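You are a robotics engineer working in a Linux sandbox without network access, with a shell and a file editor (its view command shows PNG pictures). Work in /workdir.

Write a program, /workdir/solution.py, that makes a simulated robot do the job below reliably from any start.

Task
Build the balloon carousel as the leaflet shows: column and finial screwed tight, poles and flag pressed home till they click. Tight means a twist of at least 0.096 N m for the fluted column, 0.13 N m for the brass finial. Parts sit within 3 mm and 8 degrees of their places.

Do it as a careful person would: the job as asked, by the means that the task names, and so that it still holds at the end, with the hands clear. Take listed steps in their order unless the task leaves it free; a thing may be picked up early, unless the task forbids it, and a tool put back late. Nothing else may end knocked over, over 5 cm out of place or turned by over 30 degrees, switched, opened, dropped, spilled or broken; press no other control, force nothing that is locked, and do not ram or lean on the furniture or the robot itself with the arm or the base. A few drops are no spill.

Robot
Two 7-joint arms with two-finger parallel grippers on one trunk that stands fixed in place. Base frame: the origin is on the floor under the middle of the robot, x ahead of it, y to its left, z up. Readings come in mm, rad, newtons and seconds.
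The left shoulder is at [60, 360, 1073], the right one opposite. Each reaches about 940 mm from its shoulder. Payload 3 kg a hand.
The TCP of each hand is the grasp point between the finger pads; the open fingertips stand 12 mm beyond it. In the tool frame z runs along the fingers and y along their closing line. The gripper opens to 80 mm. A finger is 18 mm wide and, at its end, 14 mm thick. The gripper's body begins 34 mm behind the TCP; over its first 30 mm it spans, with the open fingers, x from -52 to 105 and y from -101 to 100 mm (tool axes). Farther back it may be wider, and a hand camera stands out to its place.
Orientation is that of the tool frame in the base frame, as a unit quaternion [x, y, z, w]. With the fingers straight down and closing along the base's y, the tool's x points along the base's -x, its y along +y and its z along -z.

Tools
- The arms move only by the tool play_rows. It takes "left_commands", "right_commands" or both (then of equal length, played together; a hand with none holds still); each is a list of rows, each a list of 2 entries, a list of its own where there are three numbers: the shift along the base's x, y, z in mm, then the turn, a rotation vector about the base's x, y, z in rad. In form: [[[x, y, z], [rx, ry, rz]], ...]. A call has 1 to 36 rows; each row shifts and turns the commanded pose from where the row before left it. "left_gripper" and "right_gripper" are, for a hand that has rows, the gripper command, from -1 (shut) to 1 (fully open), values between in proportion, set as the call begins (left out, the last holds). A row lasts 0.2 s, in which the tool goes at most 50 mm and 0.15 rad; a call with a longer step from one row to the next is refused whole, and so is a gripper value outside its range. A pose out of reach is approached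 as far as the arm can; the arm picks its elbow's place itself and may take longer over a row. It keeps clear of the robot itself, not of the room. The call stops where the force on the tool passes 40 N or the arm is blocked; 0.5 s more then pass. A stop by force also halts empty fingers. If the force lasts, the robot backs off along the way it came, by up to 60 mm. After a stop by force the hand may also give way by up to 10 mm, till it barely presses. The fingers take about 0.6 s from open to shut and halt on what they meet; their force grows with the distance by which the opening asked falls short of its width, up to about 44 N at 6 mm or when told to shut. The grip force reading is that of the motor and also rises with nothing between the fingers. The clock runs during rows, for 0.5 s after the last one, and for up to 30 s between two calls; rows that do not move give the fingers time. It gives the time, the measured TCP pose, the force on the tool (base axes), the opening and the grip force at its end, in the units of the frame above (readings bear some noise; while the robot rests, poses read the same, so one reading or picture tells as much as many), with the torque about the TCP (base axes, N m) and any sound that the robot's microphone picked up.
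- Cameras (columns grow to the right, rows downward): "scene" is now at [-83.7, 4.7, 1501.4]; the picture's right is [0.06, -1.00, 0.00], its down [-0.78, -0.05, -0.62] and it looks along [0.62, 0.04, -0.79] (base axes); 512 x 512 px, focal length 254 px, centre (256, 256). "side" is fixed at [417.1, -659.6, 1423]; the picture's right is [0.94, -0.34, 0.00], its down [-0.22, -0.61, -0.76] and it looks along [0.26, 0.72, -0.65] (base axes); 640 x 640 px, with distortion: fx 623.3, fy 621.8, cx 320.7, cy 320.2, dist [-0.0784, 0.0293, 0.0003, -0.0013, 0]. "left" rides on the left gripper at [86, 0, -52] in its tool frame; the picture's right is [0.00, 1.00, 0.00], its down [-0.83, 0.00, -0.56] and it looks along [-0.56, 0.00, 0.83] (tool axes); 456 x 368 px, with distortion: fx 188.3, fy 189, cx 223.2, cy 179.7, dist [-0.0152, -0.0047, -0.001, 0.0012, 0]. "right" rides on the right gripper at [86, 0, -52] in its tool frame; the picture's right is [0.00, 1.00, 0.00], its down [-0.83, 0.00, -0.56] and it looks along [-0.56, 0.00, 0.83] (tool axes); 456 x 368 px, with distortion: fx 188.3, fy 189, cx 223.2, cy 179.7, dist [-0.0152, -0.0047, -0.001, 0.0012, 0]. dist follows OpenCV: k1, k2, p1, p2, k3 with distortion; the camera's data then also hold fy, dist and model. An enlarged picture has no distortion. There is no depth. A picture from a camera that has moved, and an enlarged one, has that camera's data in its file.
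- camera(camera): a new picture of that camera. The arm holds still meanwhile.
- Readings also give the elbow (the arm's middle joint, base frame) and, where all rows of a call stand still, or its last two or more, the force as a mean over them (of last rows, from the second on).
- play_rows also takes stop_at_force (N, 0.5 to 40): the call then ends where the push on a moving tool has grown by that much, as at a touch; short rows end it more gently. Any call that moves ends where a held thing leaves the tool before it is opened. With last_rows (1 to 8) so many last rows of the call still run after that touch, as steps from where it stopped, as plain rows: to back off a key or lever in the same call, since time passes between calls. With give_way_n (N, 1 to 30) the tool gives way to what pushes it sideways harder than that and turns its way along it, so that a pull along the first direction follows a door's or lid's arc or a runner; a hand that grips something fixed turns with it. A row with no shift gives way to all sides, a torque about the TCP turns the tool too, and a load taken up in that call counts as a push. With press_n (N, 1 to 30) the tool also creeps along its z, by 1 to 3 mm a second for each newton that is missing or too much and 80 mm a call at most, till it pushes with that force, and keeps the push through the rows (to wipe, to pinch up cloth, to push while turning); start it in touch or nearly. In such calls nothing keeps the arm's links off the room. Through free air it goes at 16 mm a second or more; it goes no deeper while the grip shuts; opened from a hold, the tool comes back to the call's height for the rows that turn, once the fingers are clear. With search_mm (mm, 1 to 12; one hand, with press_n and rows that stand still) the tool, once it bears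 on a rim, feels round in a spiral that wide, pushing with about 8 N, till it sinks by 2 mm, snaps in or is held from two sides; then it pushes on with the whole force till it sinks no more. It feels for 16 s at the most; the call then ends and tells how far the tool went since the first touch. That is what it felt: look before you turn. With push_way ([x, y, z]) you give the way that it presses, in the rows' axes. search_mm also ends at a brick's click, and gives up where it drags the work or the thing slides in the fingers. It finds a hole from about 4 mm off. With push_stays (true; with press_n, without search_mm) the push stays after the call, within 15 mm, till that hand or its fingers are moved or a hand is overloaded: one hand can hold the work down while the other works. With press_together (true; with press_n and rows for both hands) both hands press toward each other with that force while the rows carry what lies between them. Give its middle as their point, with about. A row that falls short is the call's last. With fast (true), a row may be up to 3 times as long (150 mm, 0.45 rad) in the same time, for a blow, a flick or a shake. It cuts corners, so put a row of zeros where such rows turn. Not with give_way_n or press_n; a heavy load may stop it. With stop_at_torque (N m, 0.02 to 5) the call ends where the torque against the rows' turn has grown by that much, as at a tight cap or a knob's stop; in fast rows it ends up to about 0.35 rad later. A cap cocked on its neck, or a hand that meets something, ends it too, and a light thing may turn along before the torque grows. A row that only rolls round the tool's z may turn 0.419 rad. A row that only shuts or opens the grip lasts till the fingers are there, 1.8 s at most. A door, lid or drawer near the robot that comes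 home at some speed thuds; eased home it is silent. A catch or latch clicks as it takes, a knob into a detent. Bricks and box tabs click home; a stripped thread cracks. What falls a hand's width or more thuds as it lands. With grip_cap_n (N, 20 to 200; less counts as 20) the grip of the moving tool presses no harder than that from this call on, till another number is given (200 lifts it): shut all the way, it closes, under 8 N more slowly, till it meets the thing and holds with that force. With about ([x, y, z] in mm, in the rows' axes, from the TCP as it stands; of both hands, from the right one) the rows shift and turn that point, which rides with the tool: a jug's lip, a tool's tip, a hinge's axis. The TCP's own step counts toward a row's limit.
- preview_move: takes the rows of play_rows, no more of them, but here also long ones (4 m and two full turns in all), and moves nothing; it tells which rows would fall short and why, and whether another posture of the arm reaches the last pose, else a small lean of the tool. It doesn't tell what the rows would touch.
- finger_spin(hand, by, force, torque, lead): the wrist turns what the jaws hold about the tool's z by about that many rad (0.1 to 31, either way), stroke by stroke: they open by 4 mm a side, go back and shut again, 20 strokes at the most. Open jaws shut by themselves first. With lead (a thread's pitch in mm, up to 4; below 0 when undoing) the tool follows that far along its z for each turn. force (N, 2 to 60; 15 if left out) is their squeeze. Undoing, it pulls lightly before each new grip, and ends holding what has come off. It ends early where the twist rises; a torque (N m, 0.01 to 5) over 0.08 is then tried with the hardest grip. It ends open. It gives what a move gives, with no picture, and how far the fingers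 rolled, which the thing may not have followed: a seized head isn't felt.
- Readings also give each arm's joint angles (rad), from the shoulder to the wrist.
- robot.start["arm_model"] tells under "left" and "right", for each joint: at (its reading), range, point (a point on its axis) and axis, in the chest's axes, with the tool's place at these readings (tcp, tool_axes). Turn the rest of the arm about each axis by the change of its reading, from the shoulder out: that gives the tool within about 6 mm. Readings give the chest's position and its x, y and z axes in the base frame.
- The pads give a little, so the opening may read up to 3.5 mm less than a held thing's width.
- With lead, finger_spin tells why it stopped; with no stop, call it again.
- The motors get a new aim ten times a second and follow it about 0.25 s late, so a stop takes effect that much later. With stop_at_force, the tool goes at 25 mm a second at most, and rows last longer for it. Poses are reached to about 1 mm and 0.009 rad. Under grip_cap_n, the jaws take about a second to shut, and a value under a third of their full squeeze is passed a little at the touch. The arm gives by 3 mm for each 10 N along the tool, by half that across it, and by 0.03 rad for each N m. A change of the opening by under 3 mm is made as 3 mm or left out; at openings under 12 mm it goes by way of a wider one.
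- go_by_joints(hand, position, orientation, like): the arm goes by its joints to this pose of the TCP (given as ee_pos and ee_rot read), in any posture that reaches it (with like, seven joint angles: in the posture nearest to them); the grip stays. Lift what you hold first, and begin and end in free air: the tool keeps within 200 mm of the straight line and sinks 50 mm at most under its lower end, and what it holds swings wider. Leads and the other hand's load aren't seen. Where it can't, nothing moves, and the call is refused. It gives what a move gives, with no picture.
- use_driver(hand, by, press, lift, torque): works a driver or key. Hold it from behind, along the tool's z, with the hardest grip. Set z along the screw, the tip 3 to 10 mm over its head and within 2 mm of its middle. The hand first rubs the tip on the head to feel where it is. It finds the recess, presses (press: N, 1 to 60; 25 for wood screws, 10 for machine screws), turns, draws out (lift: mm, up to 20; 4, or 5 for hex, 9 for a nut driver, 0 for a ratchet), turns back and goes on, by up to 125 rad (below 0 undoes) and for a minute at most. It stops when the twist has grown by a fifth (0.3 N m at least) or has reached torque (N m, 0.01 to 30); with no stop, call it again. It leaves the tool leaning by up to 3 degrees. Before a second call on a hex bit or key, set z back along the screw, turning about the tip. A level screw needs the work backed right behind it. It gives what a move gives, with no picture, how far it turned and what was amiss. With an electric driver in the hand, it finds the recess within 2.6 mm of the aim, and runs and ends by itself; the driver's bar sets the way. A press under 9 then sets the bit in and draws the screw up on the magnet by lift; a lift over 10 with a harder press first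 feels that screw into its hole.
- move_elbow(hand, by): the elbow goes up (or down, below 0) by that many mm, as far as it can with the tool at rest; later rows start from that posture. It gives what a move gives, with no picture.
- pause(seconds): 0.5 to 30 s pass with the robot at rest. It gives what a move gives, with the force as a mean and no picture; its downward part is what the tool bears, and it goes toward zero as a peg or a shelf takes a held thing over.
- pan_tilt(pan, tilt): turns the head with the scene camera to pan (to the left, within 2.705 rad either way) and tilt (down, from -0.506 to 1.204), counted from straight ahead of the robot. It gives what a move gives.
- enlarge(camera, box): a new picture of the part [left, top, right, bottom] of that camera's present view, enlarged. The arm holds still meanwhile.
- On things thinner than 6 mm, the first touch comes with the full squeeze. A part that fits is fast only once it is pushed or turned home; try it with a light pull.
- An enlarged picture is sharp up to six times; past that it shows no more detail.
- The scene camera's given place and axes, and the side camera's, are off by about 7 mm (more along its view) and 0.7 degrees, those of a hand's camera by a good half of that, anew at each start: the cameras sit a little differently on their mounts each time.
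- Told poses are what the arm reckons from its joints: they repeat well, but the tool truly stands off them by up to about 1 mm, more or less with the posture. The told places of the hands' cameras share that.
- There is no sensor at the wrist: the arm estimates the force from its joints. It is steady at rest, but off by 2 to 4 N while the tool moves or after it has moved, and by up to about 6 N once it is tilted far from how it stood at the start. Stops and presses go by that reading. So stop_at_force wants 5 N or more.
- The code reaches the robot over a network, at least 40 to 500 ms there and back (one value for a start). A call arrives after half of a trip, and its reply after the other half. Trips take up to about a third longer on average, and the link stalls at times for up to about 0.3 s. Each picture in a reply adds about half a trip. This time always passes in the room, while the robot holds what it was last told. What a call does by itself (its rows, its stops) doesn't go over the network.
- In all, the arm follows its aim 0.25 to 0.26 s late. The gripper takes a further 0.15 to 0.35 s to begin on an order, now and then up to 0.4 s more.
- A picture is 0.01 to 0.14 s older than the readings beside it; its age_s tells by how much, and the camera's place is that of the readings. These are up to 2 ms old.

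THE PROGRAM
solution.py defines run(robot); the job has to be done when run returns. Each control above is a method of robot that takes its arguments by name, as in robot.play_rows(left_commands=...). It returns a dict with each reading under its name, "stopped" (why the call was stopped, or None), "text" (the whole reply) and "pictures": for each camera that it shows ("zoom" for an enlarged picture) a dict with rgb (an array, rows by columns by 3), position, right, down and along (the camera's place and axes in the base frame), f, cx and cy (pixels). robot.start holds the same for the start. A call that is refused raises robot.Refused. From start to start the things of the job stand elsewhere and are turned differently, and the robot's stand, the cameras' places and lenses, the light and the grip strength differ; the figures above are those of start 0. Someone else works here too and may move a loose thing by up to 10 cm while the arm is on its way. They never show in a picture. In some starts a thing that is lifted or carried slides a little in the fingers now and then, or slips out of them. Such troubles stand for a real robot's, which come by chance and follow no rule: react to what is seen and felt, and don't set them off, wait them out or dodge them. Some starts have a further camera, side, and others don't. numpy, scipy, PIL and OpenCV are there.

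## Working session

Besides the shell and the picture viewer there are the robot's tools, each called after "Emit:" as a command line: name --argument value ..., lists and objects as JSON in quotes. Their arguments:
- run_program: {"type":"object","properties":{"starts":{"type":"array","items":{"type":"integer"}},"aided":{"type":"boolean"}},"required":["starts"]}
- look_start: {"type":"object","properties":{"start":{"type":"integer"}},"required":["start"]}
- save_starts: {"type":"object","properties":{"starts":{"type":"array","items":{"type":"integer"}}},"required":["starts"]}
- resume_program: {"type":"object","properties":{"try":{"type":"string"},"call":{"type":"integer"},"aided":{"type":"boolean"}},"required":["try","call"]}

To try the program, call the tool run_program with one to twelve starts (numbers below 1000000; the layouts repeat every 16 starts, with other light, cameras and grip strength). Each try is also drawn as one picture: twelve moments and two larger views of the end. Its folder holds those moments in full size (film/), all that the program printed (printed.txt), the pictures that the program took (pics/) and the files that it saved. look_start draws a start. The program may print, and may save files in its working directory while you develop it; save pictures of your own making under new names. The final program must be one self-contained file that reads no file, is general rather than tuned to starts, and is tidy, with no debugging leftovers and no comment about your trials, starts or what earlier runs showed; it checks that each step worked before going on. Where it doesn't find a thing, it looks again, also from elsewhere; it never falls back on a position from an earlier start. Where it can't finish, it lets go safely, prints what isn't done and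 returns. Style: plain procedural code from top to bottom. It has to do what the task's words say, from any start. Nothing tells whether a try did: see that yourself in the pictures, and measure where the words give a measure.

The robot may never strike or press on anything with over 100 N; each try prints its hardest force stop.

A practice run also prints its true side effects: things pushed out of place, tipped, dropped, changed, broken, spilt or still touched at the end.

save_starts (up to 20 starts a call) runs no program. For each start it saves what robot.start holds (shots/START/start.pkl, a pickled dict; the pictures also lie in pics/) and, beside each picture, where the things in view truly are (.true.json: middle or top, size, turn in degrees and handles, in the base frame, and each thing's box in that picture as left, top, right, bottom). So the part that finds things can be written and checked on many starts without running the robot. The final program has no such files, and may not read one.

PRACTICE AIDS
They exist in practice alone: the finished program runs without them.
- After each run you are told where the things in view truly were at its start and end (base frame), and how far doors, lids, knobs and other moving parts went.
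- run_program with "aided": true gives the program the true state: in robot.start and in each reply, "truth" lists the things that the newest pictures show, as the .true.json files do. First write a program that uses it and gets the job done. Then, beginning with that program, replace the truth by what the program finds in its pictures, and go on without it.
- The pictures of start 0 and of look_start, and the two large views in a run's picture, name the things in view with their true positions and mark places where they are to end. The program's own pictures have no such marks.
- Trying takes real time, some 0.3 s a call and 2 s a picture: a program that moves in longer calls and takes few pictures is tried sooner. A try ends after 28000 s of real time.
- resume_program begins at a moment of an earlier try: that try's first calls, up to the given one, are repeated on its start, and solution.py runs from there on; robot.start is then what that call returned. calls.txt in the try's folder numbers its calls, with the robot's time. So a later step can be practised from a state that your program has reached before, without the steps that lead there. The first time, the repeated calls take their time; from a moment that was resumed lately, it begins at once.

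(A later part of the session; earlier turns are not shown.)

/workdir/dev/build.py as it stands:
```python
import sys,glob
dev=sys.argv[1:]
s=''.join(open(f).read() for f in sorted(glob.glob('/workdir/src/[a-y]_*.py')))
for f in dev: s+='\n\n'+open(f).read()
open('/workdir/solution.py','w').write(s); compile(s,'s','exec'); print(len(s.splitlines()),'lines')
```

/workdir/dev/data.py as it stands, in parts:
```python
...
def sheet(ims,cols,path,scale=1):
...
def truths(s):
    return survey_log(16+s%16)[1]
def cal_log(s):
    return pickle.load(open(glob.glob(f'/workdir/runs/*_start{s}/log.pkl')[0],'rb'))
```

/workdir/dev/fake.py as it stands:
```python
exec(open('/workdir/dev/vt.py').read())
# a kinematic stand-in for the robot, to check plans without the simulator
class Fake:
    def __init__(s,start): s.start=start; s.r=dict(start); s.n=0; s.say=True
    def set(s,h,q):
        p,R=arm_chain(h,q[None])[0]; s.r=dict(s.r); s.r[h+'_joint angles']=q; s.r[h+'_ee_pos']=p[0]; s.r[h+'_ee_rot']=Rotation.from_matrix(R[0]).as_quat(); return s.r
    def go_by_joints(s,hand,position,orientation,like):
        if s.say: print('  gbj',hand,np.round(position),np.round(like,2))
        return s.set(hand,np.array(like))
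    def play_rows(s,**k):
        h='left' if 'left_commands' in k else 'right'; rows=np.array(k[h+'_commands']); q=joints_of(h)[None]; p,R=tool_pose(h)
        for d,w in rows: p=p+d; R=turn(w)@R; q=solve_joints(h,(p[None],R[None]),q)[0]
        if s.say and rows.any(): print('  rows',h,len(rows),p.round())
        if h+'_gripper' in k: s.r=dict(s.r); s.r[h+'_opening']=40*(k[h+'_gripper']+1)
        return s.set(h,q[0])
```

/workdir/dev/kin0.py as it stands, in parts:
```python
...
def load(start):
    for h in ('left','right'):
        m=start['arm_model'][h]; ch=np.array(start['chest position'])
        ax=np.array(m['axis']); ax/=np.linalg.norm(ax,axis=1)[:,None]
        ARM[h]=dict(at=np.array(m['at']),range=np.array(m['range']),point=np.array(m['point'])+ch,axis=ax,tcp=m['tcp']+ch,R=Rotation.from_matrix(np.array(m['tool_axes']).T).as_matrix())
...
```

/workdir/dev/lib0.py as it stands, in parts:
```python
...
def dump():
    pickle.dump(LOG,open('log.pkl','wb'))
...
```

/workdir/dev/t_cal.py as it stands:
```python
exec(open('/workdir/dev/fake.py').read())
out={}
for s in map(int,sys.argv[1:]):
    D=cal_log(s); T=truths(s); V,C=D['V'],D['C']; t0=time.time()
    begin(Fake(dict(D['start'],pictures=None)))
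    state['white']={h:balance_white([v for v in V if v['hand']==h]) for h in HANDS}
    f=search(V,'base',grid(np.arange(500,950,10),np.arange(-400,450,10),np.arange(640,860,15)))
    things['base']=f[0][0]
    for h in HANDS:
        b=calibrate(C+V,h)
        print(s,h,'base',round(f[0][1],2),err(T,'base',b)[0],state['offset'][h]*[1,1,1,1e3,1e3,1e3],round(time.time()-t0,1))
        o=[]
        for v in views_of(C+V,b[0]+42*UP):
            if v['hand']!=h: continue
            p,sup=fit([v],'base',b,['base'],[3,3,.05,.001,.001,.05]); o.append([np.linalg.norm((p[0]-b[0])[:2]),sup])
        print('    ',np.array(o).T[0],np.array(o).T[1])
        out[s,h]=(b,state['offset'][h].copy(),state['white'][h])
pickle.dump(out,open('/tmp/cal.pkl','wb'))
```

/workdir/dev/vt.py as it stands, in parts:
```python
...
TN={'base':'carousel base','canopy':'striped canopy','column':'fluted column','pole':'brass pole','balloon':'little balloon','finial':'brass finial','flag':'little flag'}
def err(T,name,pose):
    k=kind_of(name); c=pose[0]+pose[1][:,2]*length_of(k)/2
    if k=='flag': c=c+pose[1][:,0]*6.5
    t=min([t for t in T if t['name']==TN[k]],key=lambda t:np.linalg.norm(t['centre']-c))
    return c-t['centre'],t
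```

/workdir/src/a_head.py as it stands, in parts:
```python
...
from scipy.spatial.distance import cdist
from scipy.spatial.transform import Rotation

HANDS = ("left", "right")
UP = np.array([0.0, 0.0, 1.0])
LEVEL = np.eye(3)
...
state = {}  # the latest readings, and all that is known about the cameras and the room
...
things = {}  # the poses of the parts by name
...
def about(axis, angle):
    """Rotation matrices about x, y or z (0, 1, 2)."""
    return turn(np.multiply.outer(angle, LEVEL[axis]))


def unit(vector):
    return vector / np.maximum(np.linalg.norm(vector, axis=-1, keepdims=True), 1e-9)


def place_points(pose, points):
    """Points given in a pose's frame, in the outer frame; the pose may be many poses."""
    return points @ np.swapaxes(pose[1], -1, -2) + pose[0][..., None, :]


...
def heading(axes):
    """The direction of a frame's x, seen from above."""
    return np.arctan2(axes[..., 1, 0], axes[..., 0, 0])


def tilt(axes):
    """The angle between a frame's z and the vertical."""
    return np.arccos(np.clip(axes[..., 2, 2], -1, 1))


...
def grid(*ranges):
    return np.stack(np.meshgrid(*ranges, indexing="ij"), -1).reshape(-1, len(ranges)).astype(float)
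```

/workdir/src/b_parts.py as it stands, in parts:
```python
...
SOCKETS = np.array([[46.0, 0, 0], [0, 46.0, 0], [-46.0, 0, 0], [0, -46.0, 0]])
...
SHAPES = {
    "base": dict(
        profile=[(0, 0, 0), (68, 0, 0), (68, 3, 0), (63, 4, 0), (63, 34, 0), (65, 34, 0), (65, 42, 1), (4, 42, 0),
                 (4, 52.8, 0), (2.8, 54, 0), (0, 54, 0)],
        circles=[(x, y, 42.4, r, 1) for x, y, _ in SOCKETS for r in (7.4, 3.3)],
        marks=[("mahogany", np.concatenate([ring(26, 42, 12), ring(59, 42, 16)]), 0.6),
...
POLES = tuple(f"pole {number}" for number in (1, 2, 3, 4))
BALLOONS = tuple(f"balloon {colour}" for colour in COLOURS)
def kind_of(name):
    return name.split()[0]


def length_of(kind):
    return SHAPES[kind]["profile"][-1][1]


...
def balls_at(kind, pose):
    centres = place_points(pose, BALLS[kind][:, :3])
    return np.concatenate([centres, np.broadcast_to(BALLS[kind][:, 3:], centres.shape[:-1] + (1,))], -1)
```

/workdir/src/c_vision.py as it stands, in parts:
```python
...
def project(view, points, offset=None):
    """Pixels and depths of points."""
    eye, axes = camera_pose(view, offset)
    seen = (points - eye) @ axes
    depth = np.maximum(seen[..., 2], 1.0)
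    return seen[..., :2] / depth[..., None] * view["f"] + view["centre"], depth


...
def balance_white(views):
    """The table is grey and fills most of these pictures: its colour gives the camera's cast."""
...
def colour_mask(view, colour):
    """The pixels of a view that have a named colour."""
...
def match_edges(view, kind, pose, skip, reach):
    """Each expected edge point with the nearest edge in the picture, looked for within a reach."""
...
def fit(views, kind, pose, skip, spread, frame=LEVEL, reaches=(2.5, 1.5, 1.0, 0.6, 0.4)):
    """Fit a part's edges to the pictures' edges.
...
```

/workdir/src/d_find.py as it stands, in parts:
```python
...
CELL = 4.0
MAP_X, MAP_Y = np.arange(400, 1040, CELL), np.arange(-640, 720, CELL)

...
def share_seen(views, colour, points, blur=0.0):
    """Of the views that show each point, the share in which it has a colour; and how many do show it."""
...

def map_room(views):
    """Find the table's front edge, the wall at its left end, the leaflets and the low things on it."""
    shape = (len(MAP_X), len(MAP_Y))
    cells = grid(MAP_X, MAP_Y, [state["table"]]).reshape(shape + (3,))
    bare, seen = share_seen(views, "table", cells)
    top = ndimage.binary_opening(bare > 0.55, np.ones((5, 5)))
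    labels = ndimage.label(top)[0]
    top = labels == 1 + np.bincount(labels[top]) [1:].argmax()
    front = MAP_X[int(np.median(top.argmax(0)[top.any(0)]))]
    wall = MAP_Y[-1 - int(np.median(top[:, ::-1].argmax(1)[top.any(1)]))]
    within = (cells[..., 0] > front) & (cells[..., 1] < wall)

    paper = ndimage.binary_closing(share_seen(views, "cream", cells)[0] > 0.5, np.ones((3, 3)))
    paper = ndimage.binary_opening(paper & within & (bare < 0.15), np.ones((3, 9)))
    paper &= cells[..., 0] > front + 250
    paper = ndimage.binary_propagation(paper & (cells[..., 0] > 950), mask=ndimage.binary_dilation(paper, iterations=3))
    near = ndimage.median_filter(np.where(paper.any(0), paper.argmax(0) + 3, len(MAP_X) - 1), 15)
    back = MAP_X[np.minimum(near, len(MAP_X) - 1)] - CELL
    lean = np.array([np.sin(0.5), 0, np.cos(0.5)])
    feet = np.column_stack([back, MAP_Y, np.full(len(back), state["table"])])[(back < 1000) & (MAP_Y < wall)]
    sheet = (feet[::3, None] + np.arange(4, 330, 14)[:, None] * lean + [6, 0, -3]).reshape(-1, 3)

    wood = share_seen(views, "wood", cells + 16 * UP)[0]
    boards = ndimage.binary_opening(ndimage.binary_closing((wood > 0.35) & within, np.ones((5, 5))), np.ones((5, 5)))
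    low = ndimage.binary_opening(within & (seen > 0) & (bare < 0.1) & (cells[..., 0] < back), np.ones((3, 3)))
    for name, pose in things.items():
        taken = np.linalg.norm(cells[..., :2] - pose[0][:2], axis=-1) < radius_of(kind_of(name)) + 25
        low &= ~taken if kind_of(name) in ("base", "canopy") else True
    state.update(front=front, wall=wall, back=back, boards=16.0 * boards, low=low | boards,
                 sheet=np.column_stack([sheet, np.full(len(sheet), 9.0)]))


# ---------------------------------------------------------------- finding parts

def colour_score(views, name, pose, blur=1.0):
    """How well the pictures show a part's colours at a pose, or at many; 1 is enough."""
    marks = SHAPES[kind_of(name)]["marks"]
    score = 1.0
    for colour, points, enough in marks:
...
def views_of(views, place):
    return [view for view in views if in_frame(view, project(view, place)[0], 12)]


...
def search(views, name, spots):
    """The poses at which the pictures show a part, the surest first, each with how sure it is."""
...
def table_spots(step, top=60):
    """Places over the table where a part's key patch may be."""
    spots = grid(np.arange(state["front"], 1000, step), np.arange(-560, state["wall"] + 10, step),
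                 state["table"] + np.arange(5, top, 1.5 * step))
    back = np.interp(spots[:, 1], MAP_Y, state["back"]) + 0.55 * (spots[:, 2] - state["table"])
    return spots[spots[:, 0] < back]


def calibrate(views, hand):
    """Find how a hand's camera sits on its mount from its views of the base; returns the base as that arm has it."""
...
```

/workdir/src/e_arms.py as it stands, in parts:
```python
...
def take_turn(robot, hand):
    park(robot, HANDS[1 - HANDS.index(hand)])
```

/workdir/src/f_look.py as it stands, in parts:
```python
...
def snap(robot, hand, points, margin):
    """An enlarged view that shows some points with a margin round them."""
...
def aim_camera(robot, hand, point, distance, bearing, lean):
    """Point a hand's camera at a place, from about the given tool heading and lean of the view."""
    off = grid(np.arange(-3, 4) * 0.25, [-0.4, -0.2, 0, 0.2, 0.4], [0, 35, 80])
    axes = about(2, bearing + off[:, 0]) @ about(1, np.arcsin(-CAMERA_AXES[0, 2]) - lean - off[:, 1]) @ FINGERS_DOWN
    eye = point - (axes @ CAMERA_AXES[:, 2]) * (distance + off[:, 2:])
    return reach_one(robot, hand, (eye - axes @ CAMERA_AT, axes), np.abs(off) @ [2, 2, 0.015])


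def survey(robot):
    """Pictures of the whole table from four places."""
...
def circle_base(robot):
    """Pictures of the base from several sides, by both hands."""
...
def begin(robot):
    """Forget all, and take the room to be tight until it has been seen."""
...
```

View /tmp/m2.png

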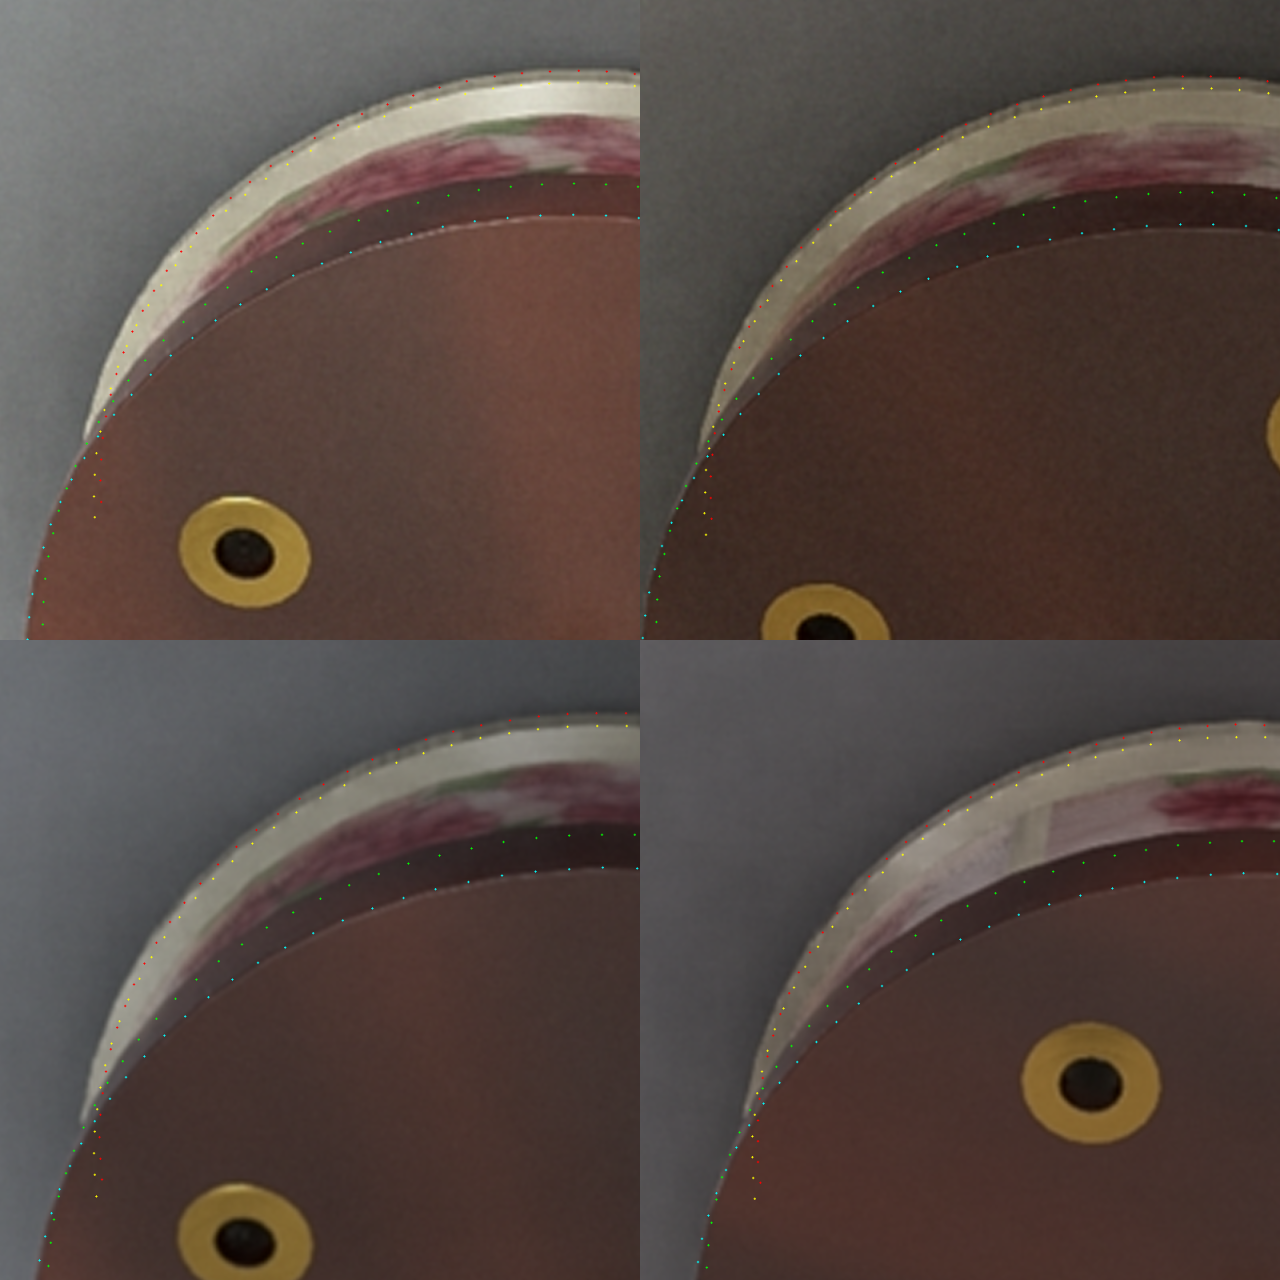

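```bash
cd /workdir && python3 - <<'E'
s=open('src/b_parts.py').read()
s=s.replace('''profile=[(0, 0, 0), (68, 0, 0), (68, 3, 0), (63, 4, 0), (63, 34, 0), (65, 34, 0), (65, 42, 1), (4, 42, 0),
                 (4, 52.8, 0), (2.8, 54, 0), (0, 54, 0)],''','''profile=[(0, 0, 0), (55, 0, 0), (55, 6, 0), (67.5, 6, 0), (67.5, 9, 0), (61, 9, 0), (61, 32, 0), (65, 32, 0),
                 (65, 42, 1), (4, 42, 0), (4, 52.8, 0), (2.8, 54, 0), (0, 54, 0)],''')
open('src/b_parts.py','w').write(s)
E
cat > dev/t_bundle.py <<'E'
exec(open('/workdir/dev/fake.py').read())
from scipy.sparse import lil_matrix
cal=pickle.load(open('/tmp/cal.pkl','rb'))
G=[]
prof=np.array(SHAPES['base']['profile'],float)[:,:2]
for s in range(32,40):
    D=cal_log(s); begin(Fake(dict(D['start'],pictures=None)))
    for h in HANDS:
        b,o,w=cal[s,h]; state['offset'][h]=o; state['white']={h:w}; things['base']=b
        M=[]
        for v in views_of([v for v in D['C']+D['V'] if v['hand']==h],b[0]+42*UP):
            p,sup=fit([v],'base',b,['base'],[5,5,5,.02,.02,.05],reaches=(2,1,.6))
            m=match_edges(v,'base',p,['base'],0.9)
            P=(m['points']-p[0])@p[1]; r=np.hypot(P[:,0],P[:,1])
            d=np.linalg.norm(P[:,None,:2]-SOCKETS[:,:2],axis=2); ds=d.min(1); near=SOCKETS[d.argmin(1)]
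            lab=np.linalg.norm(np.stack([r,P[:,2]],1)[:,None]-prof,axis=2).argmin(1)
            out=P*[1,1,0]/r[:,None]; cen=0*P
            for k,rr in ((13,7.4),(14,3.3)):
                i=(np.abs(ds-rr)<.3)&(np.abs(P[:,2]-42.4)<.5); lab[i]=k; out[i]=unit((P[i]-near[i])*[1,1,0]); cen[i]=unit(near[i])
            wt=m['sure']*np.exp(-(m['miss']/(3*m['grain']))**2)/m['grain']*np.sqrt(8/max(len(P),200))/m['scale']
            M.append(dict(view={k:v[k] for k in ('told','f','centre','hand')},P=P,lab=lab,out=out,cen=cen,n=m['normals'],aim=m['aim'],w=wt,close=v['f']>500))
        G.append((s,h,b,o,M))
def res(x,g):
    sh=x[:30].reshape(15,2); R,fs,cx,cy=x[30:34]; y=x[34:]
    out=[]
    for m in g[4]:
        P=m['P']+m['out']*sh[m['lab'],:1]+UP*sh[m['lab'],1:]+m['cen']*R
        v=dict(m['view']); v['f']=v['f']*(1+fs/1000); v['centre']=v['centre']+[cx,cy]
        px=project(v,place_points((y[:3],about(2,y[3]/100)),P),y[4:]*[1,1,1,.01,.01,.01])[0]
        out.append(((px*m['n']).sum(1)-m['aim'])*m['w'])
    return np.concatenate(out+[y[4:]/[2.5,2.5,6,.7,.7,.7]])
for free in ('shape','shape+f'):
    Y=[np.r_[g[2][0],100*heading(g[2][1]),g[3]*[1,1,1,100,100,100]] for g in G]; S=np.zeros(34)
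    pr=np.r_[np.full(30,1/2.),1/2.,1e3 if free=='shape' else 1/30.,1e3 if free=='shape' else 1/2.,1e3 if free=='shape' else 1/2.]; pr[17]=100
    for it in range(3):
        n=34+10*len(G); H=np.zeros((n,n)); b=np.zeros(n); H[:34,:34]=np.diag(pr**2); b[:34]=-pr**2*S; tot=0
        for k,g in enumerate(G):
            x=np.r_[S,Y[k]]; r=res(x,g); tot+=r@r
            J=np.stack([(res(x+1e-3*e,g)-r)/1e-3 for e in np.eye(44)],1); ix=np.r_[0:34,34+10*k:44+10*k]
            H[np.ix_(ix,ix)]+=J.T@J; b[ix]-=J.T@r
        d=np.linalg.solve(H,b); S+=d[:34]; Y=[y+d[34+10*k:44+10*k] for k,y in enumerate(Y)]
    sd=np.sqrt(np.diag(np.linalg.inv(H)))
    print(free,tot,'R,f,cx,cy',S[30:],sd[30:34])
    for k in range(15):
        if sd[2*k]<1: print('  ',k,prof[k] if k<13 else '',S[2*k:2*k+2],sd[2*k:2*k+2])
    print(' mean offsets',np.mean(Y,0)[4:],np.std(Y,0)[4:],'table',np.mean(Y,0)[2],np.std(Y,0)[2],'sd',sd[38:44])
E
time python3 dev/t_bundle.py
```

```text
shape 570.6942586070597 R,f,cx,cy [ 0.35 -0.    0.    0.  ] [0.07 0.   0.   0.  ]
   3 [67.5  6. ] [ 0.4  -1.91] [0.11 0.36]
   4 [67.5  9. ] [0.45 2.65] [0.13 1.27]
   7 [65. 32.] [ 1.1  -1.85] [0.09 0.27]
   8 [65. 42.] [1.35 0.  ] [0.06 0.01]
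   9 [ 4. 42.] [-0.   -0.06] [0.1  1.99]
   10 [ 4.  52.8] [-0.01  0.09] [0.09 0.29]
   13  [ 0.12 -0.14] [0.04 0.12]
   14  [-0.01 -0.03] [0.05 0.13]
 mean offsets [ 0.17 -0.06  1.11  0.18 -0.05  0.2 ] [2.68 2.14 4.84 0.39 0.41 0.32] table 719.5890808337639 0.7707136602055482 sd [0.61 0.46 0.56 0.14 0.24 0.56]
shape+f 570.299928197632 R,f,cx,cy [ 0.35 -0.61  0.22  0.13] [0.07 1.52 0.62 0.8 ]
   3 [67.5  6. ] [ 0.4  -1.91] [0.12 0.36]
   4 [67.5  9. ] [0.45 2.65] [0.14 1.27]
   7 [65. 32.] [ 1.1  -1.86] [0.09 0.27]
   8 [65. 42.] [1.35 0.  ] [0.06 0.01]
   9 [ 4. 42.] [-0.   -0.06] [0.1  1.99]
   10 [ 4.  52.8] [-0.01  0.08] [0.09 0.29]
   13  [ 0.12 -0.15] [0.04 0.12]
   14  [-0.01 -0.04] [0.05 0.14]
 mean offsets [ 0.19 -0.07  1.24  0.15 -0.03  0.21] [2.68 2.14 4.84 0.39 0.41 0.32] table 719.6040738559677 0.7693817290300908 sd [0.61 0.46 0.67 0.19 0.26 0.56]
real	0m5.362s
user	0m7.337s
sys	0m0.090s
```

```bash
cd /workdir && python3 - <<'E'
s=open('src/b_parts.py').read()
s=s.replace('''(55, 6, 0), (67.5, 6, 0), (67.5, 9, 0), (61, 9, 0), (61, 32, 0), (65, 32, 0),
                 (65, 42, 1)''','''(55, 4, 0), (68, 4, 0), (68, 8, 0), (62, 8, 0), (62, 30, 0), (66.3, 30, 0),
                 (66.3, 42, 1)''').replace("46.0","46.3")
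open('src/b_parts.py','w').write(s)
E
python3 dev/t_cal.py 32 33 34 35 36 37 38 39 | head -16; python3 dev/t_bundle.py | head -11
```

```text
32 left base 0.48 [-1.8   0.05 -0.23] [ 2.97 -2.94  1.29  0.83  3.63 -3.73] 2.9
     [0.3  0.26 0.17 0.16 0.07 0.13 0.2 ] [0.77 0.81 0.77 0.81 0.77 0.76 0.86]
32 right base 0.48 [ 0.63  0.82 -1.65] [0.93 0.28 2.94 4.81 0.83 3.1 ] 4.0
     [0.43 0.34 0.21 0.28 0.13 0.13 0.36 0.35] [0.79 0.79 0.76 0.75 0.79 0.75 0.76 0.82]
33 left base 0.69 [-0.78 -0.87  0.37] [-0.03  2.2   0.15 -2.06  2.8   4.24] 2.6
     [0.16 0.18 0.22 0.22 0.07 0.09 0.15] [0.73 0.75 0.72 0.72 0.67 0.75 0.81]
33 right base 0.69 [-0.38  0.72 -0.55] [ 3.05  0.12 -3.4  -3.63  0.21  1.14] 3.4
     [0.42 0.12 0.21 0.21 0.36 0.03] [0.76 0.74 0.71 0.73 0.72 0.79]
34 left base 0.45 [ 0.68 -0.09  0.46] [ 3.23 -0.26  7.31  2.21  7.51 -0.19] 2.3
     [0.04 0.17 0.19 0.03 0.03 0.08] [0.76 0.77 0.78 0.75 0.73 0.78]
34 right base 0.45 [-1.23 -0.14 -0.52] [-3.5   2.37  2.06  7.49 -5.92  3.71] 3.2
     [0.1  0.1  0.13 0.13 0.19 0.05] [0.82 0.82 0.77 0.77 0.8  0.82]
35 left base 0.62 [-1.53 -0.74 -0.35] [-2.59 -2.49  4.21  1.4   4.11  1.72] 2.5
     [0.06 0.06 0.35 0.16 0.17 0.01 0.17] [0.77 0.8  0.74 0.75 0.73 0.81 0.85]
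35 right base 0.62 [-0.27  0.22 -0.97] [ 2.24  1.56  1.88 -0.28 -8.    5.53] 3.3
     [0.23 0.19 0.06 0.11 0.12 0.04] [0.77 0.8  0.79 0.77 0.73 0.79]
shape 503.43479935992036 R,f,cx,cy [-0.4 -0.  -0.   0. ] [0.05 0.   0.   0.  ]
   3 [68.  4.] [-0.26 -0.48] [0.08 0.28]
   4 [68.  8.] [-0.17  0.62] [0.09 1.21]
   7 [66.3 30. ] [0.04 0.11] [0.08 0.22]
   8 [66.3 42. ] [ 0.19 -0.  ] [0.06 0.01]
   9 [ 4. 42.] [ 0.   -0.07] [0.1 2. ]
   10 [ 4.  52.8] [-0.01  0.02] [0.09 0.28]
   13  [ 0.12 -0.  ] [0.03 0.09]
   14  [-0.11  0.19] [0.04 0.11]
 mean offsets [ 0.25 -0.35  0.65  0.1  -0.08  0.22] [2.71 2.07 4.84 0.29 0.43 0.31] table 719.4878961428217 0.7485929945240728 sd [0.58 0.42 0.5  0.13 0.23 0.53]
shape+f 502.55556922787264 R,f,cx,cy [-0.4  -0.42 -0.22  0.61] [0.05 1.4  0.58 0.76]
```

```bash
cd /workdir && python3 - <<'E'
s=open('src/b_parts.py').read()
s=s.replace('''(55, 4, 0), (68, 4, 0), (68, 8, 0), (62, 8, 0), (62, 30, 0), (66.3, 30, 0),
                 (66.3, 42, 1)''','''(55, 3.5, 0), (67.8, 3.5, 0), (67.8, 8, 0), (62, 8, 0), (62, 30, 0),
                 (66.4, 30, 0), (66.5, 42, 1)''').replace("46.3","46.0").replace("(7.4, 3.3)","(7.5, 3.2)")
open('src/b_parts.py','w').write(s)
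s=open('src/d_find.py').read()
s=s.replace("wall = MAP_Y[-1 - int(np.median(top[:, ::-1].argmax(1)[top.any(1)]))]","edge = MAP_Y[-1 - int(np.median(top[:, ::-1].argmax(1)[top.any(1)]))]")
s=s.replace("(cells[..., 1] < wall)","(cells[..., 1] < edge)").replace("(MAP_Y < wall)","(MAP_Y < edge)").replace("wall=wall,","wall=edge + 15,")
s=s.replace("MAP_X, MAP_Y = np.arange(400, 1040, CELL)","MAP_X, MAP_Y = np.arange(400, 1080, CELL)")
open('src/d_find.py','w').write(s)
E
python3 dev/t_cal.py 32 33 34 35 36 37 38 39 >/dev/null
cat >> dev/fake.py <<'E'
def load_cal(s):
    cal=pickle.load(open('/tmp/cal.pkl','rb')); D=cal_log(s); r=Fake(dict(D['start'],pictures=None)); begin(r); state['white']={}
    for h in HANDS: b,state['offset'][h],state['white'][h]=cal[s,h]
    things['base']=((cal[s,'left'][0][0]+b[0])/2,b[1]); state['table']=things['base'][0][2]
    return r,D['V'],D['C'],truths(s)
E
cat > dev/t_map.py <<'E'
exec(open('/workdir/dev/fake.py').read())
ims=[]
for s in map(int,sys.argv[1:]):
    r,V,C,T=load_cal(s); t0=time.time(); map_room(V)
    print(s,'front',state['front'],'wall',state['wall'],'back',state['back'].min(),time.time()-t0)
    cells=grid(MAP_X,MAP_Y,[state['table']]).reshape(len(MAP_X),len(MAP_Y),3)
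    im=np.zeros(cells.shape); im[...,0]=share_seen(V,'cream',cells)[0]*250; im[...,1]=share_seen(V,'table',cells)[0]*200
    im2=np.zeros(cells.shape); im2[...,0]=state['boards']*12; im2[...,2]=state['low']*255
    for i in (im,im2): i[((state['back']-400)/4).astype(int),np.arange(len(MAP_Y))]=255; i[int((state['front']-400)/4)]=255; i[:,int((state['wall']+640)/4)]=255
    ims+=[im,im2]
sheet(ims,4,'/tmp/m1.png',1.1)
E
python3 dev/t_map.py 32 33 34 35 36 37 38 39
```

```text
32 front 572.0 wall 503.0 back 936.0 0.36399412155151367
33 front 524.0 wall 499.0 back 896.0 0.32820749282836914
34 front 524.0 wall 503.0 back 892.0 0.3321049213409424
35 front 524.0 wall 551.0 back 896.0 0.3423752784729004
36 front 524.0 wall 503.0 back 892.0 0.35500216484069824
37 front 524.0 wall 499.0 back 880.0 0.3516509532928467
38 front 524.0 wall 499.0 back 876.0 0.34336066246032715
39 front 524.0 wall 499.0 back 896.0 0.336010217666626
```

View /tmp/m1.png

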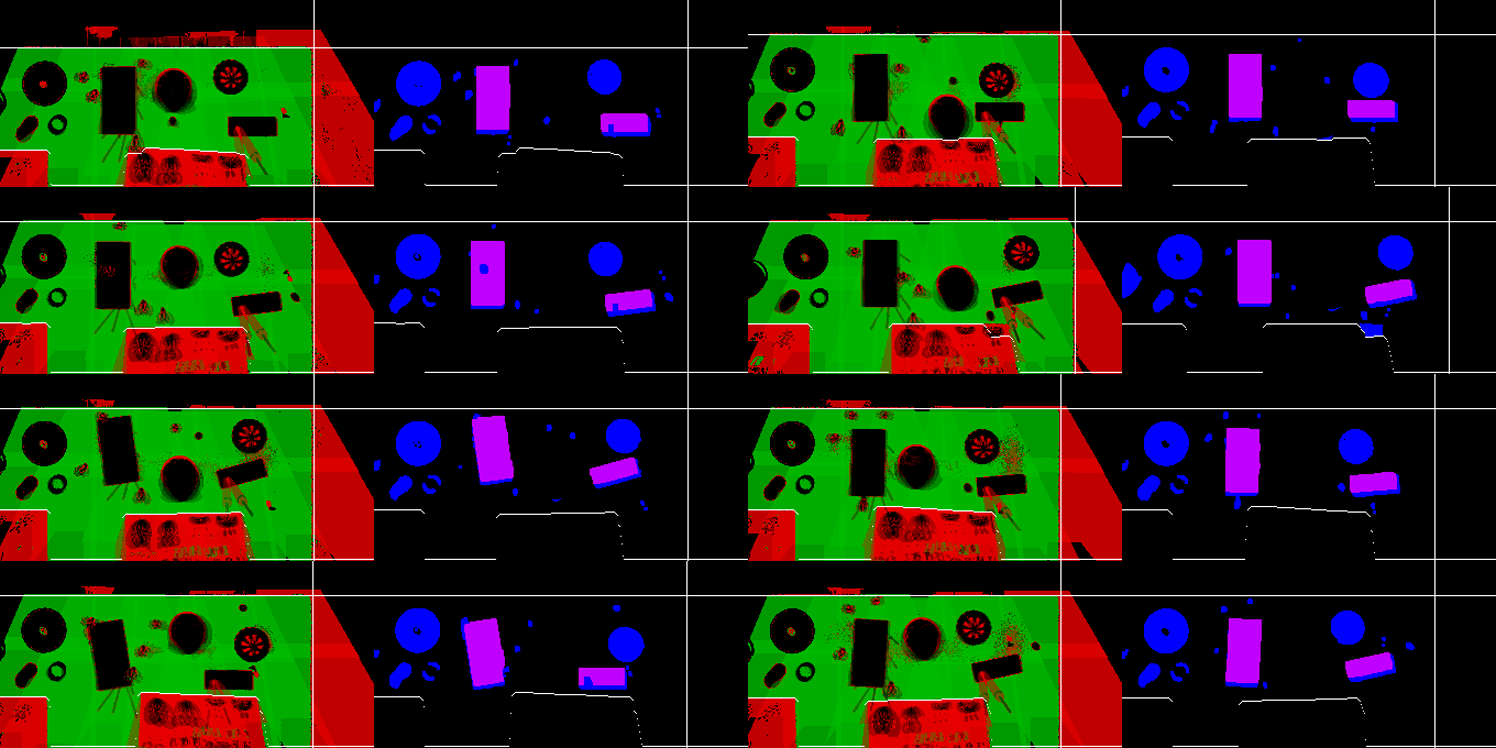

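```bash
cd /workdir && python3 - <<'E'
s=open('src/d_find.py').read()
i=s.index('def map_room'); j=s.index('# ---------------------------------------------------------------- finding parts')
s=s[:i]+'''def map_room(views):
    """Find the table's front edge, the wall at its left end, the leaflets, the boards and other low things."""
    cells = grid(MAP_X, MAP_Y, [state["table"]]).reshape(len(MAP_X), len(MAP_Y), 3)
    bare = share_seen(views, "table", cells)[0]
    labels = ndimage.label(ndimage.binary_opening(bare > 0.55, np.ones((5, 5))))[0]
    top = labels == 1 + np.bincount(labels.ravel())[1:].argmax()
    front = MAP_X[int(np.median(top.argmax(0)[top.any(0)]))]
    end = MAP_Y[-1 - int(np.median(top[:, ::-1].argmax(1)[top.any(1)]))]
    within = (cells[..., 0] > front) & (cells[..., 1] < end)

    back, sheet = np.full(len(MAP_Y), MAP_X[-1]), [np.zeros((0, 3))]
    hidden = ndimage.binary_opening(within & (bare < 0.2) & (cells[..., 0] > front + 320), np.ones((8, 8)))
    labels, count = ndimage.label(hidden)
    for label in range(1, count + 1):
        blob = labels == label
        deep = blob.sum(0) > 15
        if deep.sum() > 25:
            slope, level = siegelslopes(MAP_X[blob.argmax(0)[deep]], MAP_Y[deep])
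            line = level + slope * MAP_Y - CELL
            under = ndimage.binary_dilation(deep & (MAP_X[blob.argmax(0)] < line + 40), iterations=2)
            back[under] = line[under]
            feet = np.column_stack([line + 9, MAP_Y, np.full(len(line), state["table"])])[under][::3]
            sheet.append((feet[:, None] + np.outer(np.arange(0, 320, 13), [0.5, 0, 0.87])).reshape(-1, 3))
    sheet = np.concatenate(sheet)

    within &= cells[..., 0] < back
    wood = share_seen(views, "wood", cells + 16 * UP)[0]
    boards = ndimage.binary_closing((wood > 0.35) & within, np.ones((5, 5)))
    boards = ndimage.binary_fill_holes(ndimage.binary_opening(boards, np.ones((5, 5))))
    low = within & (bare < 0.1) & ~ndimage.binary_dilation(boards, iterations=6)
    for name, pose in things.items():
        low &= cKDTree(balls_at(kind_of(name), pose)[:, :2]).query(cells[..., :2])[0] > 35
    low = ndimage.binary_dilation(ndimage.binary_opening(low, np.ones((3, 3))), iterations=2)
    state.update(front=front, wall=end + 15, back=back, boards=14.0 * boards,
                 heights=np.maximum(19.0 * boards, 55.0 * low), sheet=np.column_stack([sheet, np.full(len(sheet), 9.0)]))


'''+s[j:]
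open('src/d_find.py','w').write(s)
s=open('src/a_head.py').read()
s=s.replace("from scipy.spatial.transform import Rotation\n","from scipy.spatial.transform import Rotation\nfrom scipy.stats import siegelslopes\n")
open('src/a_head.py','w').write(s)
E
cat > dev/t_find.py <<'E'
exec(open('/workdir/dev/fake.py').read())
ims=[]
for s in map(int,sys.argv[1:]):
    r,V,C,T=load_cal(s); t00=time.time(); map_room(V); line=''
    for name in ('canopy',)+BALLOONS+('column',)+POLES+('finial','flag'):
        t0=time.time()
        f=search(V,name,table_spots(4,150 if name=='column' else 64))
        if not f: print('  NONE',name); continue
        things[name]=f[0][0]; e,t=err(T,name,f[0][0])
        tl=np.degrees(tilt(f[0][0][1])); line+=f' {f[0][1]:.2f}'
        if np.abs(e).max()>3 or abs(tl-t['tilt'])>6 or f[0][1]<0.4 or len(f)>1: print('  ',name,e,'tilt',round(tl),t['tilt'],np.array([x[1] for x in f]),round(time.time()-t0,1))
    map_room(V); print(s,line,round(time.time()-t00))
    im2=np.zeros(state['heights'].shape+(3,)); im2[...,0]=state['boards']*12; im2[...,2]=state['heights']*4
    for i in (im2,): i[((state['back']-400)/4).astype(int),np.arange(len(MAP_Y))]=255; i[int((state['front']-400)/4)]=255; i[:,int((state['wall']+640)/4)]=255
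    ims+=[im2]
    pickle.dump((dict(things),{k:v for k,v in state.items() if k!='lens'}),open(f'/tmp/found{s}.pkl','wb'))
sheet(ims,4,f'/tmp/m1_{sys.argv[1]}.png',1.1)
E
export OMP_NUM_THREADS=1; python3 dev/t_find.py 32 33 34 35 > /tmp/o1 & OMP_NUM_THREADS=1 python3 dev/t_find.py 36 37 38 39 > /tmp/o2; wait; cat /tmp/o1 /tmp/o2
```

```text
   canopy [-1.41 -0.87 -3.45] tilt 0 0 [0.74] 1.6
   balloon red [ 66.24 293.38 -15.4 ] tilt 41 0 [0.37 0.28 0.28 0.28 0.26] 5.2
   balloon blue [-1.71  0.51  0.75] tilt 1 0 [0.47 0.39] 3.4
   balloon yellow [ 0.32 -0.14 -0.06] tilt 0 0 [0.46 0.44] 3.9
   column [149.81 -42.52 -68.83] tilt 41 0 [0.25 0.22 0.21 0.2  0.16] 2.6
   flag [-1.38 -1.61 -2.65] tilt 94 102 [0.51] 0.8
32  0.74 0.37 0.47 0.46 0.53 0.25 0.50 0.52 0.55 0.58 0.63 0.51 31
   canopy [-0.37 -1.5  -3.44] tilt 0 0 [0.68] 1.6
   balloon red [154.39 241.71  -4.29] tilt 85 0 [0.35 0.35 0.29 0.26 0.26] 6.6
   balloon blue [-0.   -0.15  0.18] tilt 0 0 [0.56 0.38] 2.3
   balloon yellow [3.37 6.08 3.16] tilt 39 0 [0.5] 3.0
   balloon green [  3.98   2.27 -16.05] tilt 40 0 [0.5  0.45] 2.8
   column [-0.48 -0.86 -0.74] tilt 0 0 [0.63 0.25 0.2  0.12] 3.0
  NONE flag
33  0.68 0.35 0.56 0.50 0.50 0.63 0.58 0.61 0.61 0.64 0.61 30
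   balloon red [-201.73  219.79  -10.72] tilt 41 0 [0.34 0.28 0.27 0.25 0.25] 6.0
   balloon blue [-0.82 -0.72 -0.82] tilt 0 0 [0.66 0.43] 2.1
   flag [ 0.01 -0.73  0.89] tilt 87 102 [0.68] 0.7
34  0.69 0.34 0.66 0.54 0.50 0.61 0.62 0.57 0.60 0.79 0.64 0.68 26
   canopy [-1.21 -0.97 -3.13] tilt 0 0 [0.69] 1.5
   balloon red [-115.6   343.23  -17.42] tilt 52 0 [0.53 0.27 0.27 0.26 0.23] 7.2
   balloon green [-1.67 -0.72  1.24] tilt 0 0 [0.52 0.4 ] 3.0
   column [-1.09 -1.35 -0.21] tilt 0 0 [0.64 0.2 ] 2.4
   flag [-1.73 -1.22 -0.68] tilt 82 92 [0.48] 0.8
35  0.69 0.53 0.55 0.55 0.52 0.64 0.56 0.54 0.52 0.59 0.65 0.48 29
   balloon red [  0.46 283.42 -10.88] tilt 82 0 [0.57 0.27 0.26] 3.9
   balloon blue [ 13.5   -7.85 -17.61] tilt 40 0 [0.48] 2.8
   finial [ 0.99 -0.09 -0.96] tilt 10 0 [0.51] 1.8
  NONE flag
36  0.62 0.57 0.48 0.73 0.55 0.59 0.67 0.66 0.64 0.77 0.51 25
   balloon red [ 90.23 353.89 -26.09] tilt 18 0 [0.4  0.28 0.28 0.28 0.26] 5.6
   balloon blue [ 0.94 -0.74 -3.49] tilt 3 0 [0.5  0.36] 3.2
   balloon green [ 1.07  0.38 -3.14] tilt 43 77 [0.49] 2.6
   column [ 0.98 -1.09 -1.32] tilt 0 0 [0.68 0.22 0.2  0.13] 3.0
   flag [-9.98 -6.76  6.61] tilt 13 102 [0.17 0.17 0.16 0.09 0.  ] 0.9
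37  0.71 0.40 0.50 0.70 0.49 0.68 0.58 0.59 0.58 0.61 0.67 0.17 30
   canopy [-0.7  -0.54 -4.49] tilt 0 0 [0.66] 1.4
   balloon red [ 82.34 331.73 -15.84] tilt 78 0 [0.46 0.39 0.29 0.23 0.21] 6.8
   balloon blue [  5.63  -0.53 -12.17] tilt 9 0 [0.5] 2.4
   finial [ 0.24  0.04 -4.28] tilt 0 0 [0.59] 1.0
38  0.66 0.46 0.50 0.59 0.57 0.58 0.69 0.73 0.64 0.75 0.59 0.69 28
   balloon red [ 76.77 -22.92  -8.99] tilt 5 0 [0.25 0.25 0.24 0.23 0.23] 6.6
   balloon blue [  4.07  -0.85 -22.9 ] tilt 33 0 [0.48 0.41] 3.6
   balloon yellow [ 0.04 -0.75 -0.44] tilt 0 0 [0.6  0.42] 2.5
   column [0.5  0.07 1.23] tilt 0 0 [0.58 0.2 ] 2.7
   finial [-2.95 -5.73  6.01] tilt 0 0 [0.58] 1.0
39  0.68 0.25 0.48 0.60 0.50 0.58 0.63 0.63 0.54 0.60 0.58 0.58 31
```

```bash
cd /workdir && cat > dev/t_crop.py <<'E'
exec(open('/workdir/dev/fake.py').read())
ims=[]
for arg in sys.argv[1:]:
    s,kind,col=arg.split(':'); r,V,C,T=load_cal(int(s))
    c=np.array([t for t in T if t['name']==TN[kind]][0]['centre']); row=[]
    for v in views_of(V,c)[-4:]:
        u=project(v,c)[0]; k=v['f']/project(v,c)[1]
        A=np.array([[1,0,0],[0,1,0.]])*4/k; A[:,2]=100-u*4/k
        im=cv2.warpAffine(v['rgb'],A,(200,200),flags=cv2.INTER_CUBIC); m=cv2.warpAffine(colour_mask(v,col).astype(np.uint8)*255,A,(200,200))
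        row.append(np.concatenate([im,np.stack([m]*3,-1)[:,25:175]],1))
    ims+=row+[row[0]*0]*(4-len(row))
sheet(ims,4,'/tmp/m2.png',1)
E
python3 dev/t_crop.py 33:flag:teal 36:flag:teal 37:flag:teal 35:flag:teal 32:flag:teal
```

```text
(no output)
```

View /tmp/m2.png

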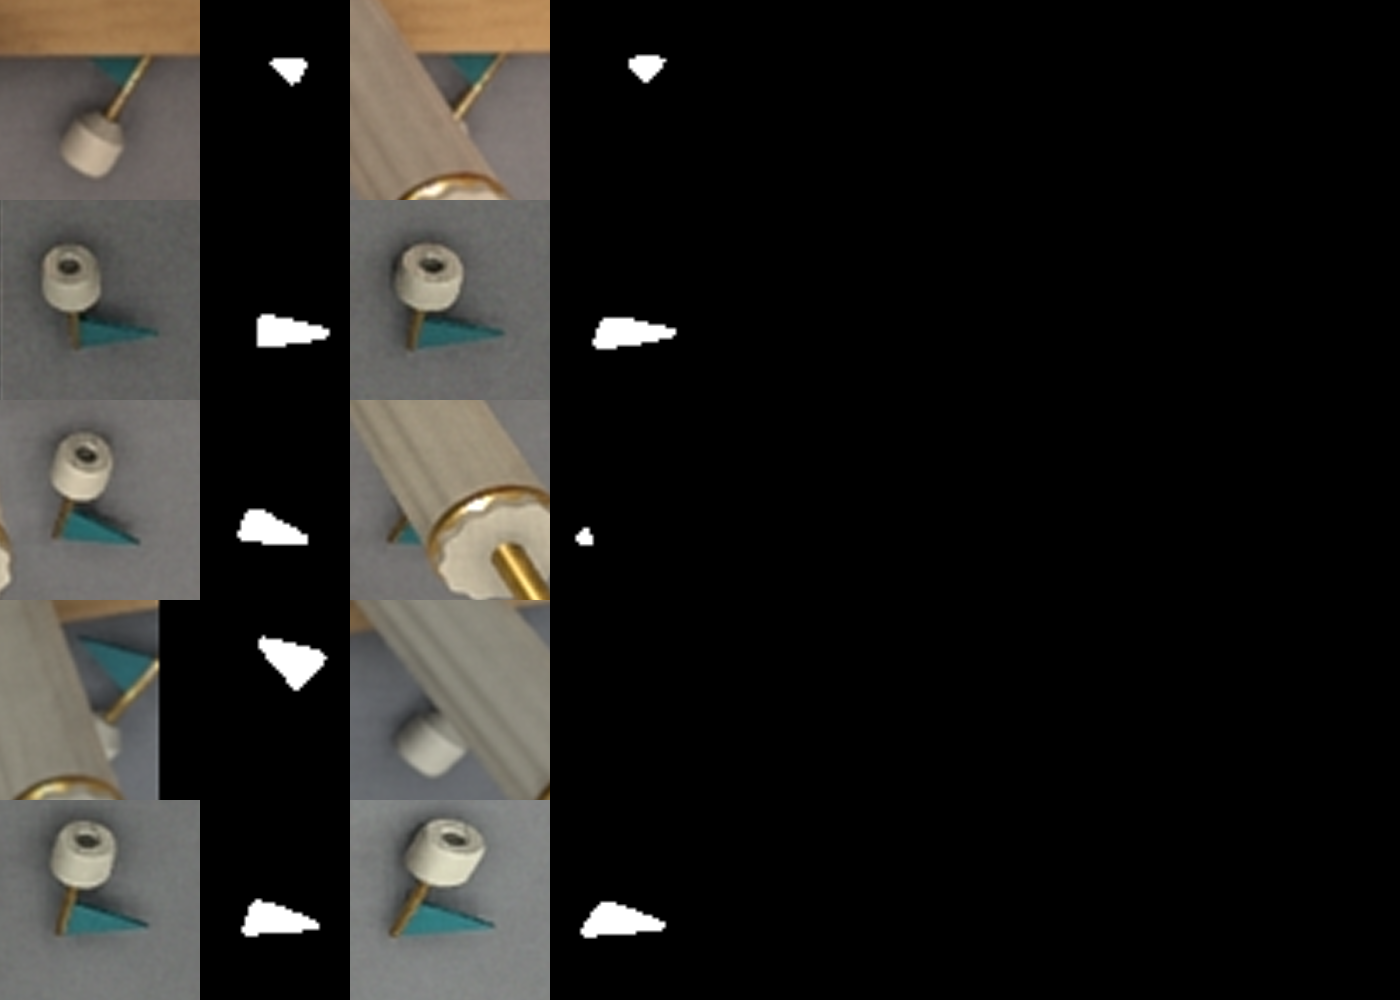

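```bash
cd /workdir && cat > dev/x_close.py <<'E'
import pickle,time
TN={'base':'carousel base','canopy':'striped canopy','column':'fluted column','pole':'brass pole','balloon':'little balloon','finial':'brass finial','flag':'little flag'}
def run(robot):
    begin(robot)
    V=survey(robot)
    keep=lambda V:[{k:v[k] for k in ('hand','rgb','f','told','opening','centre','tool')} for v in V]
    state['white']={h:balance_white([v for v in V if v['hand']==h]) for h in HANDS}
    f=search(V,'base',grid(np.arange(500,950,10),np.arange(-400,450,10),np.arange(640,860,15)))
    things['base']=f[0][0]; state['table']=f[0][0][0][2]; map_room(V)
    H=state['heights']; state['heights']=H*0+160
    C=circle_base(robot)
    B={h:calibrate(C+V,h) for h in HANDS}; things['base']=B['left']; state['table']=720; map_room(V); state['heights']=state['boards']*1.3+10
    T={}
    for h in HANDS+('scene',):
        for t in robot.camera(camera=h)['truth']: T[(t['name'],round(t['centre'][0]/9),round(t['centre'][1]/9))]=t
    for t in robot.start['truth']: T[(t['name'],round(t['centre'][0]/9),round(t['centre'][1]/9))]=t
    n=0
    for k in TN:
        for t in T.values():
            if t['name']==TN[k] and k!='base':
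                n+=1; things[f'{k} {n}']=(np.array([*t['centre'][:2],t['foot_top_z'][0]]),LEVEL)
    out=[]; seen={}
    for name,p in list(things.items()):
        k=kind_of(name); seen[k]=seen.get(k,0)+1
        if k=='base' or (k in('pole',) and seen[k]>1) or (k=='balloon' and p[0][0]>800): continue
        h='right' if k in('pole','balloon') else 'left'; take_turn(robot,h)
        c=p[0]+UP*(length_of(k)/2 if k!='flag' else 6)
        for b,l in ((0,1.15),(1.3,0.75),(-1.3,1.0),(-3.0 if h=='left' else 3.0,0.2)):
            if k=='balloon' and seen[k]>1 and b!=0: continue
            if aim_camera(robot,h,c,{'canopy':170,'pole':170,'column':190}.get(k,135),b,l):
                out.append((name,c,keep([snap(robot,h,c[None],length_of(k)/2+10 if k!='canopy' else 66)])[0]))
    pickle.dump(dict(V=keep(V),C=keep(C),out=out,B=B,offset=state['offset'],white=state['white'],start={k:v for k,v in robot.start.items() if k!='pictures'}),open('log.pkl','wb'))
    print(len(out))
E
python3 dev/build.py dev/x_close.py
```

```text
1108 lines
```

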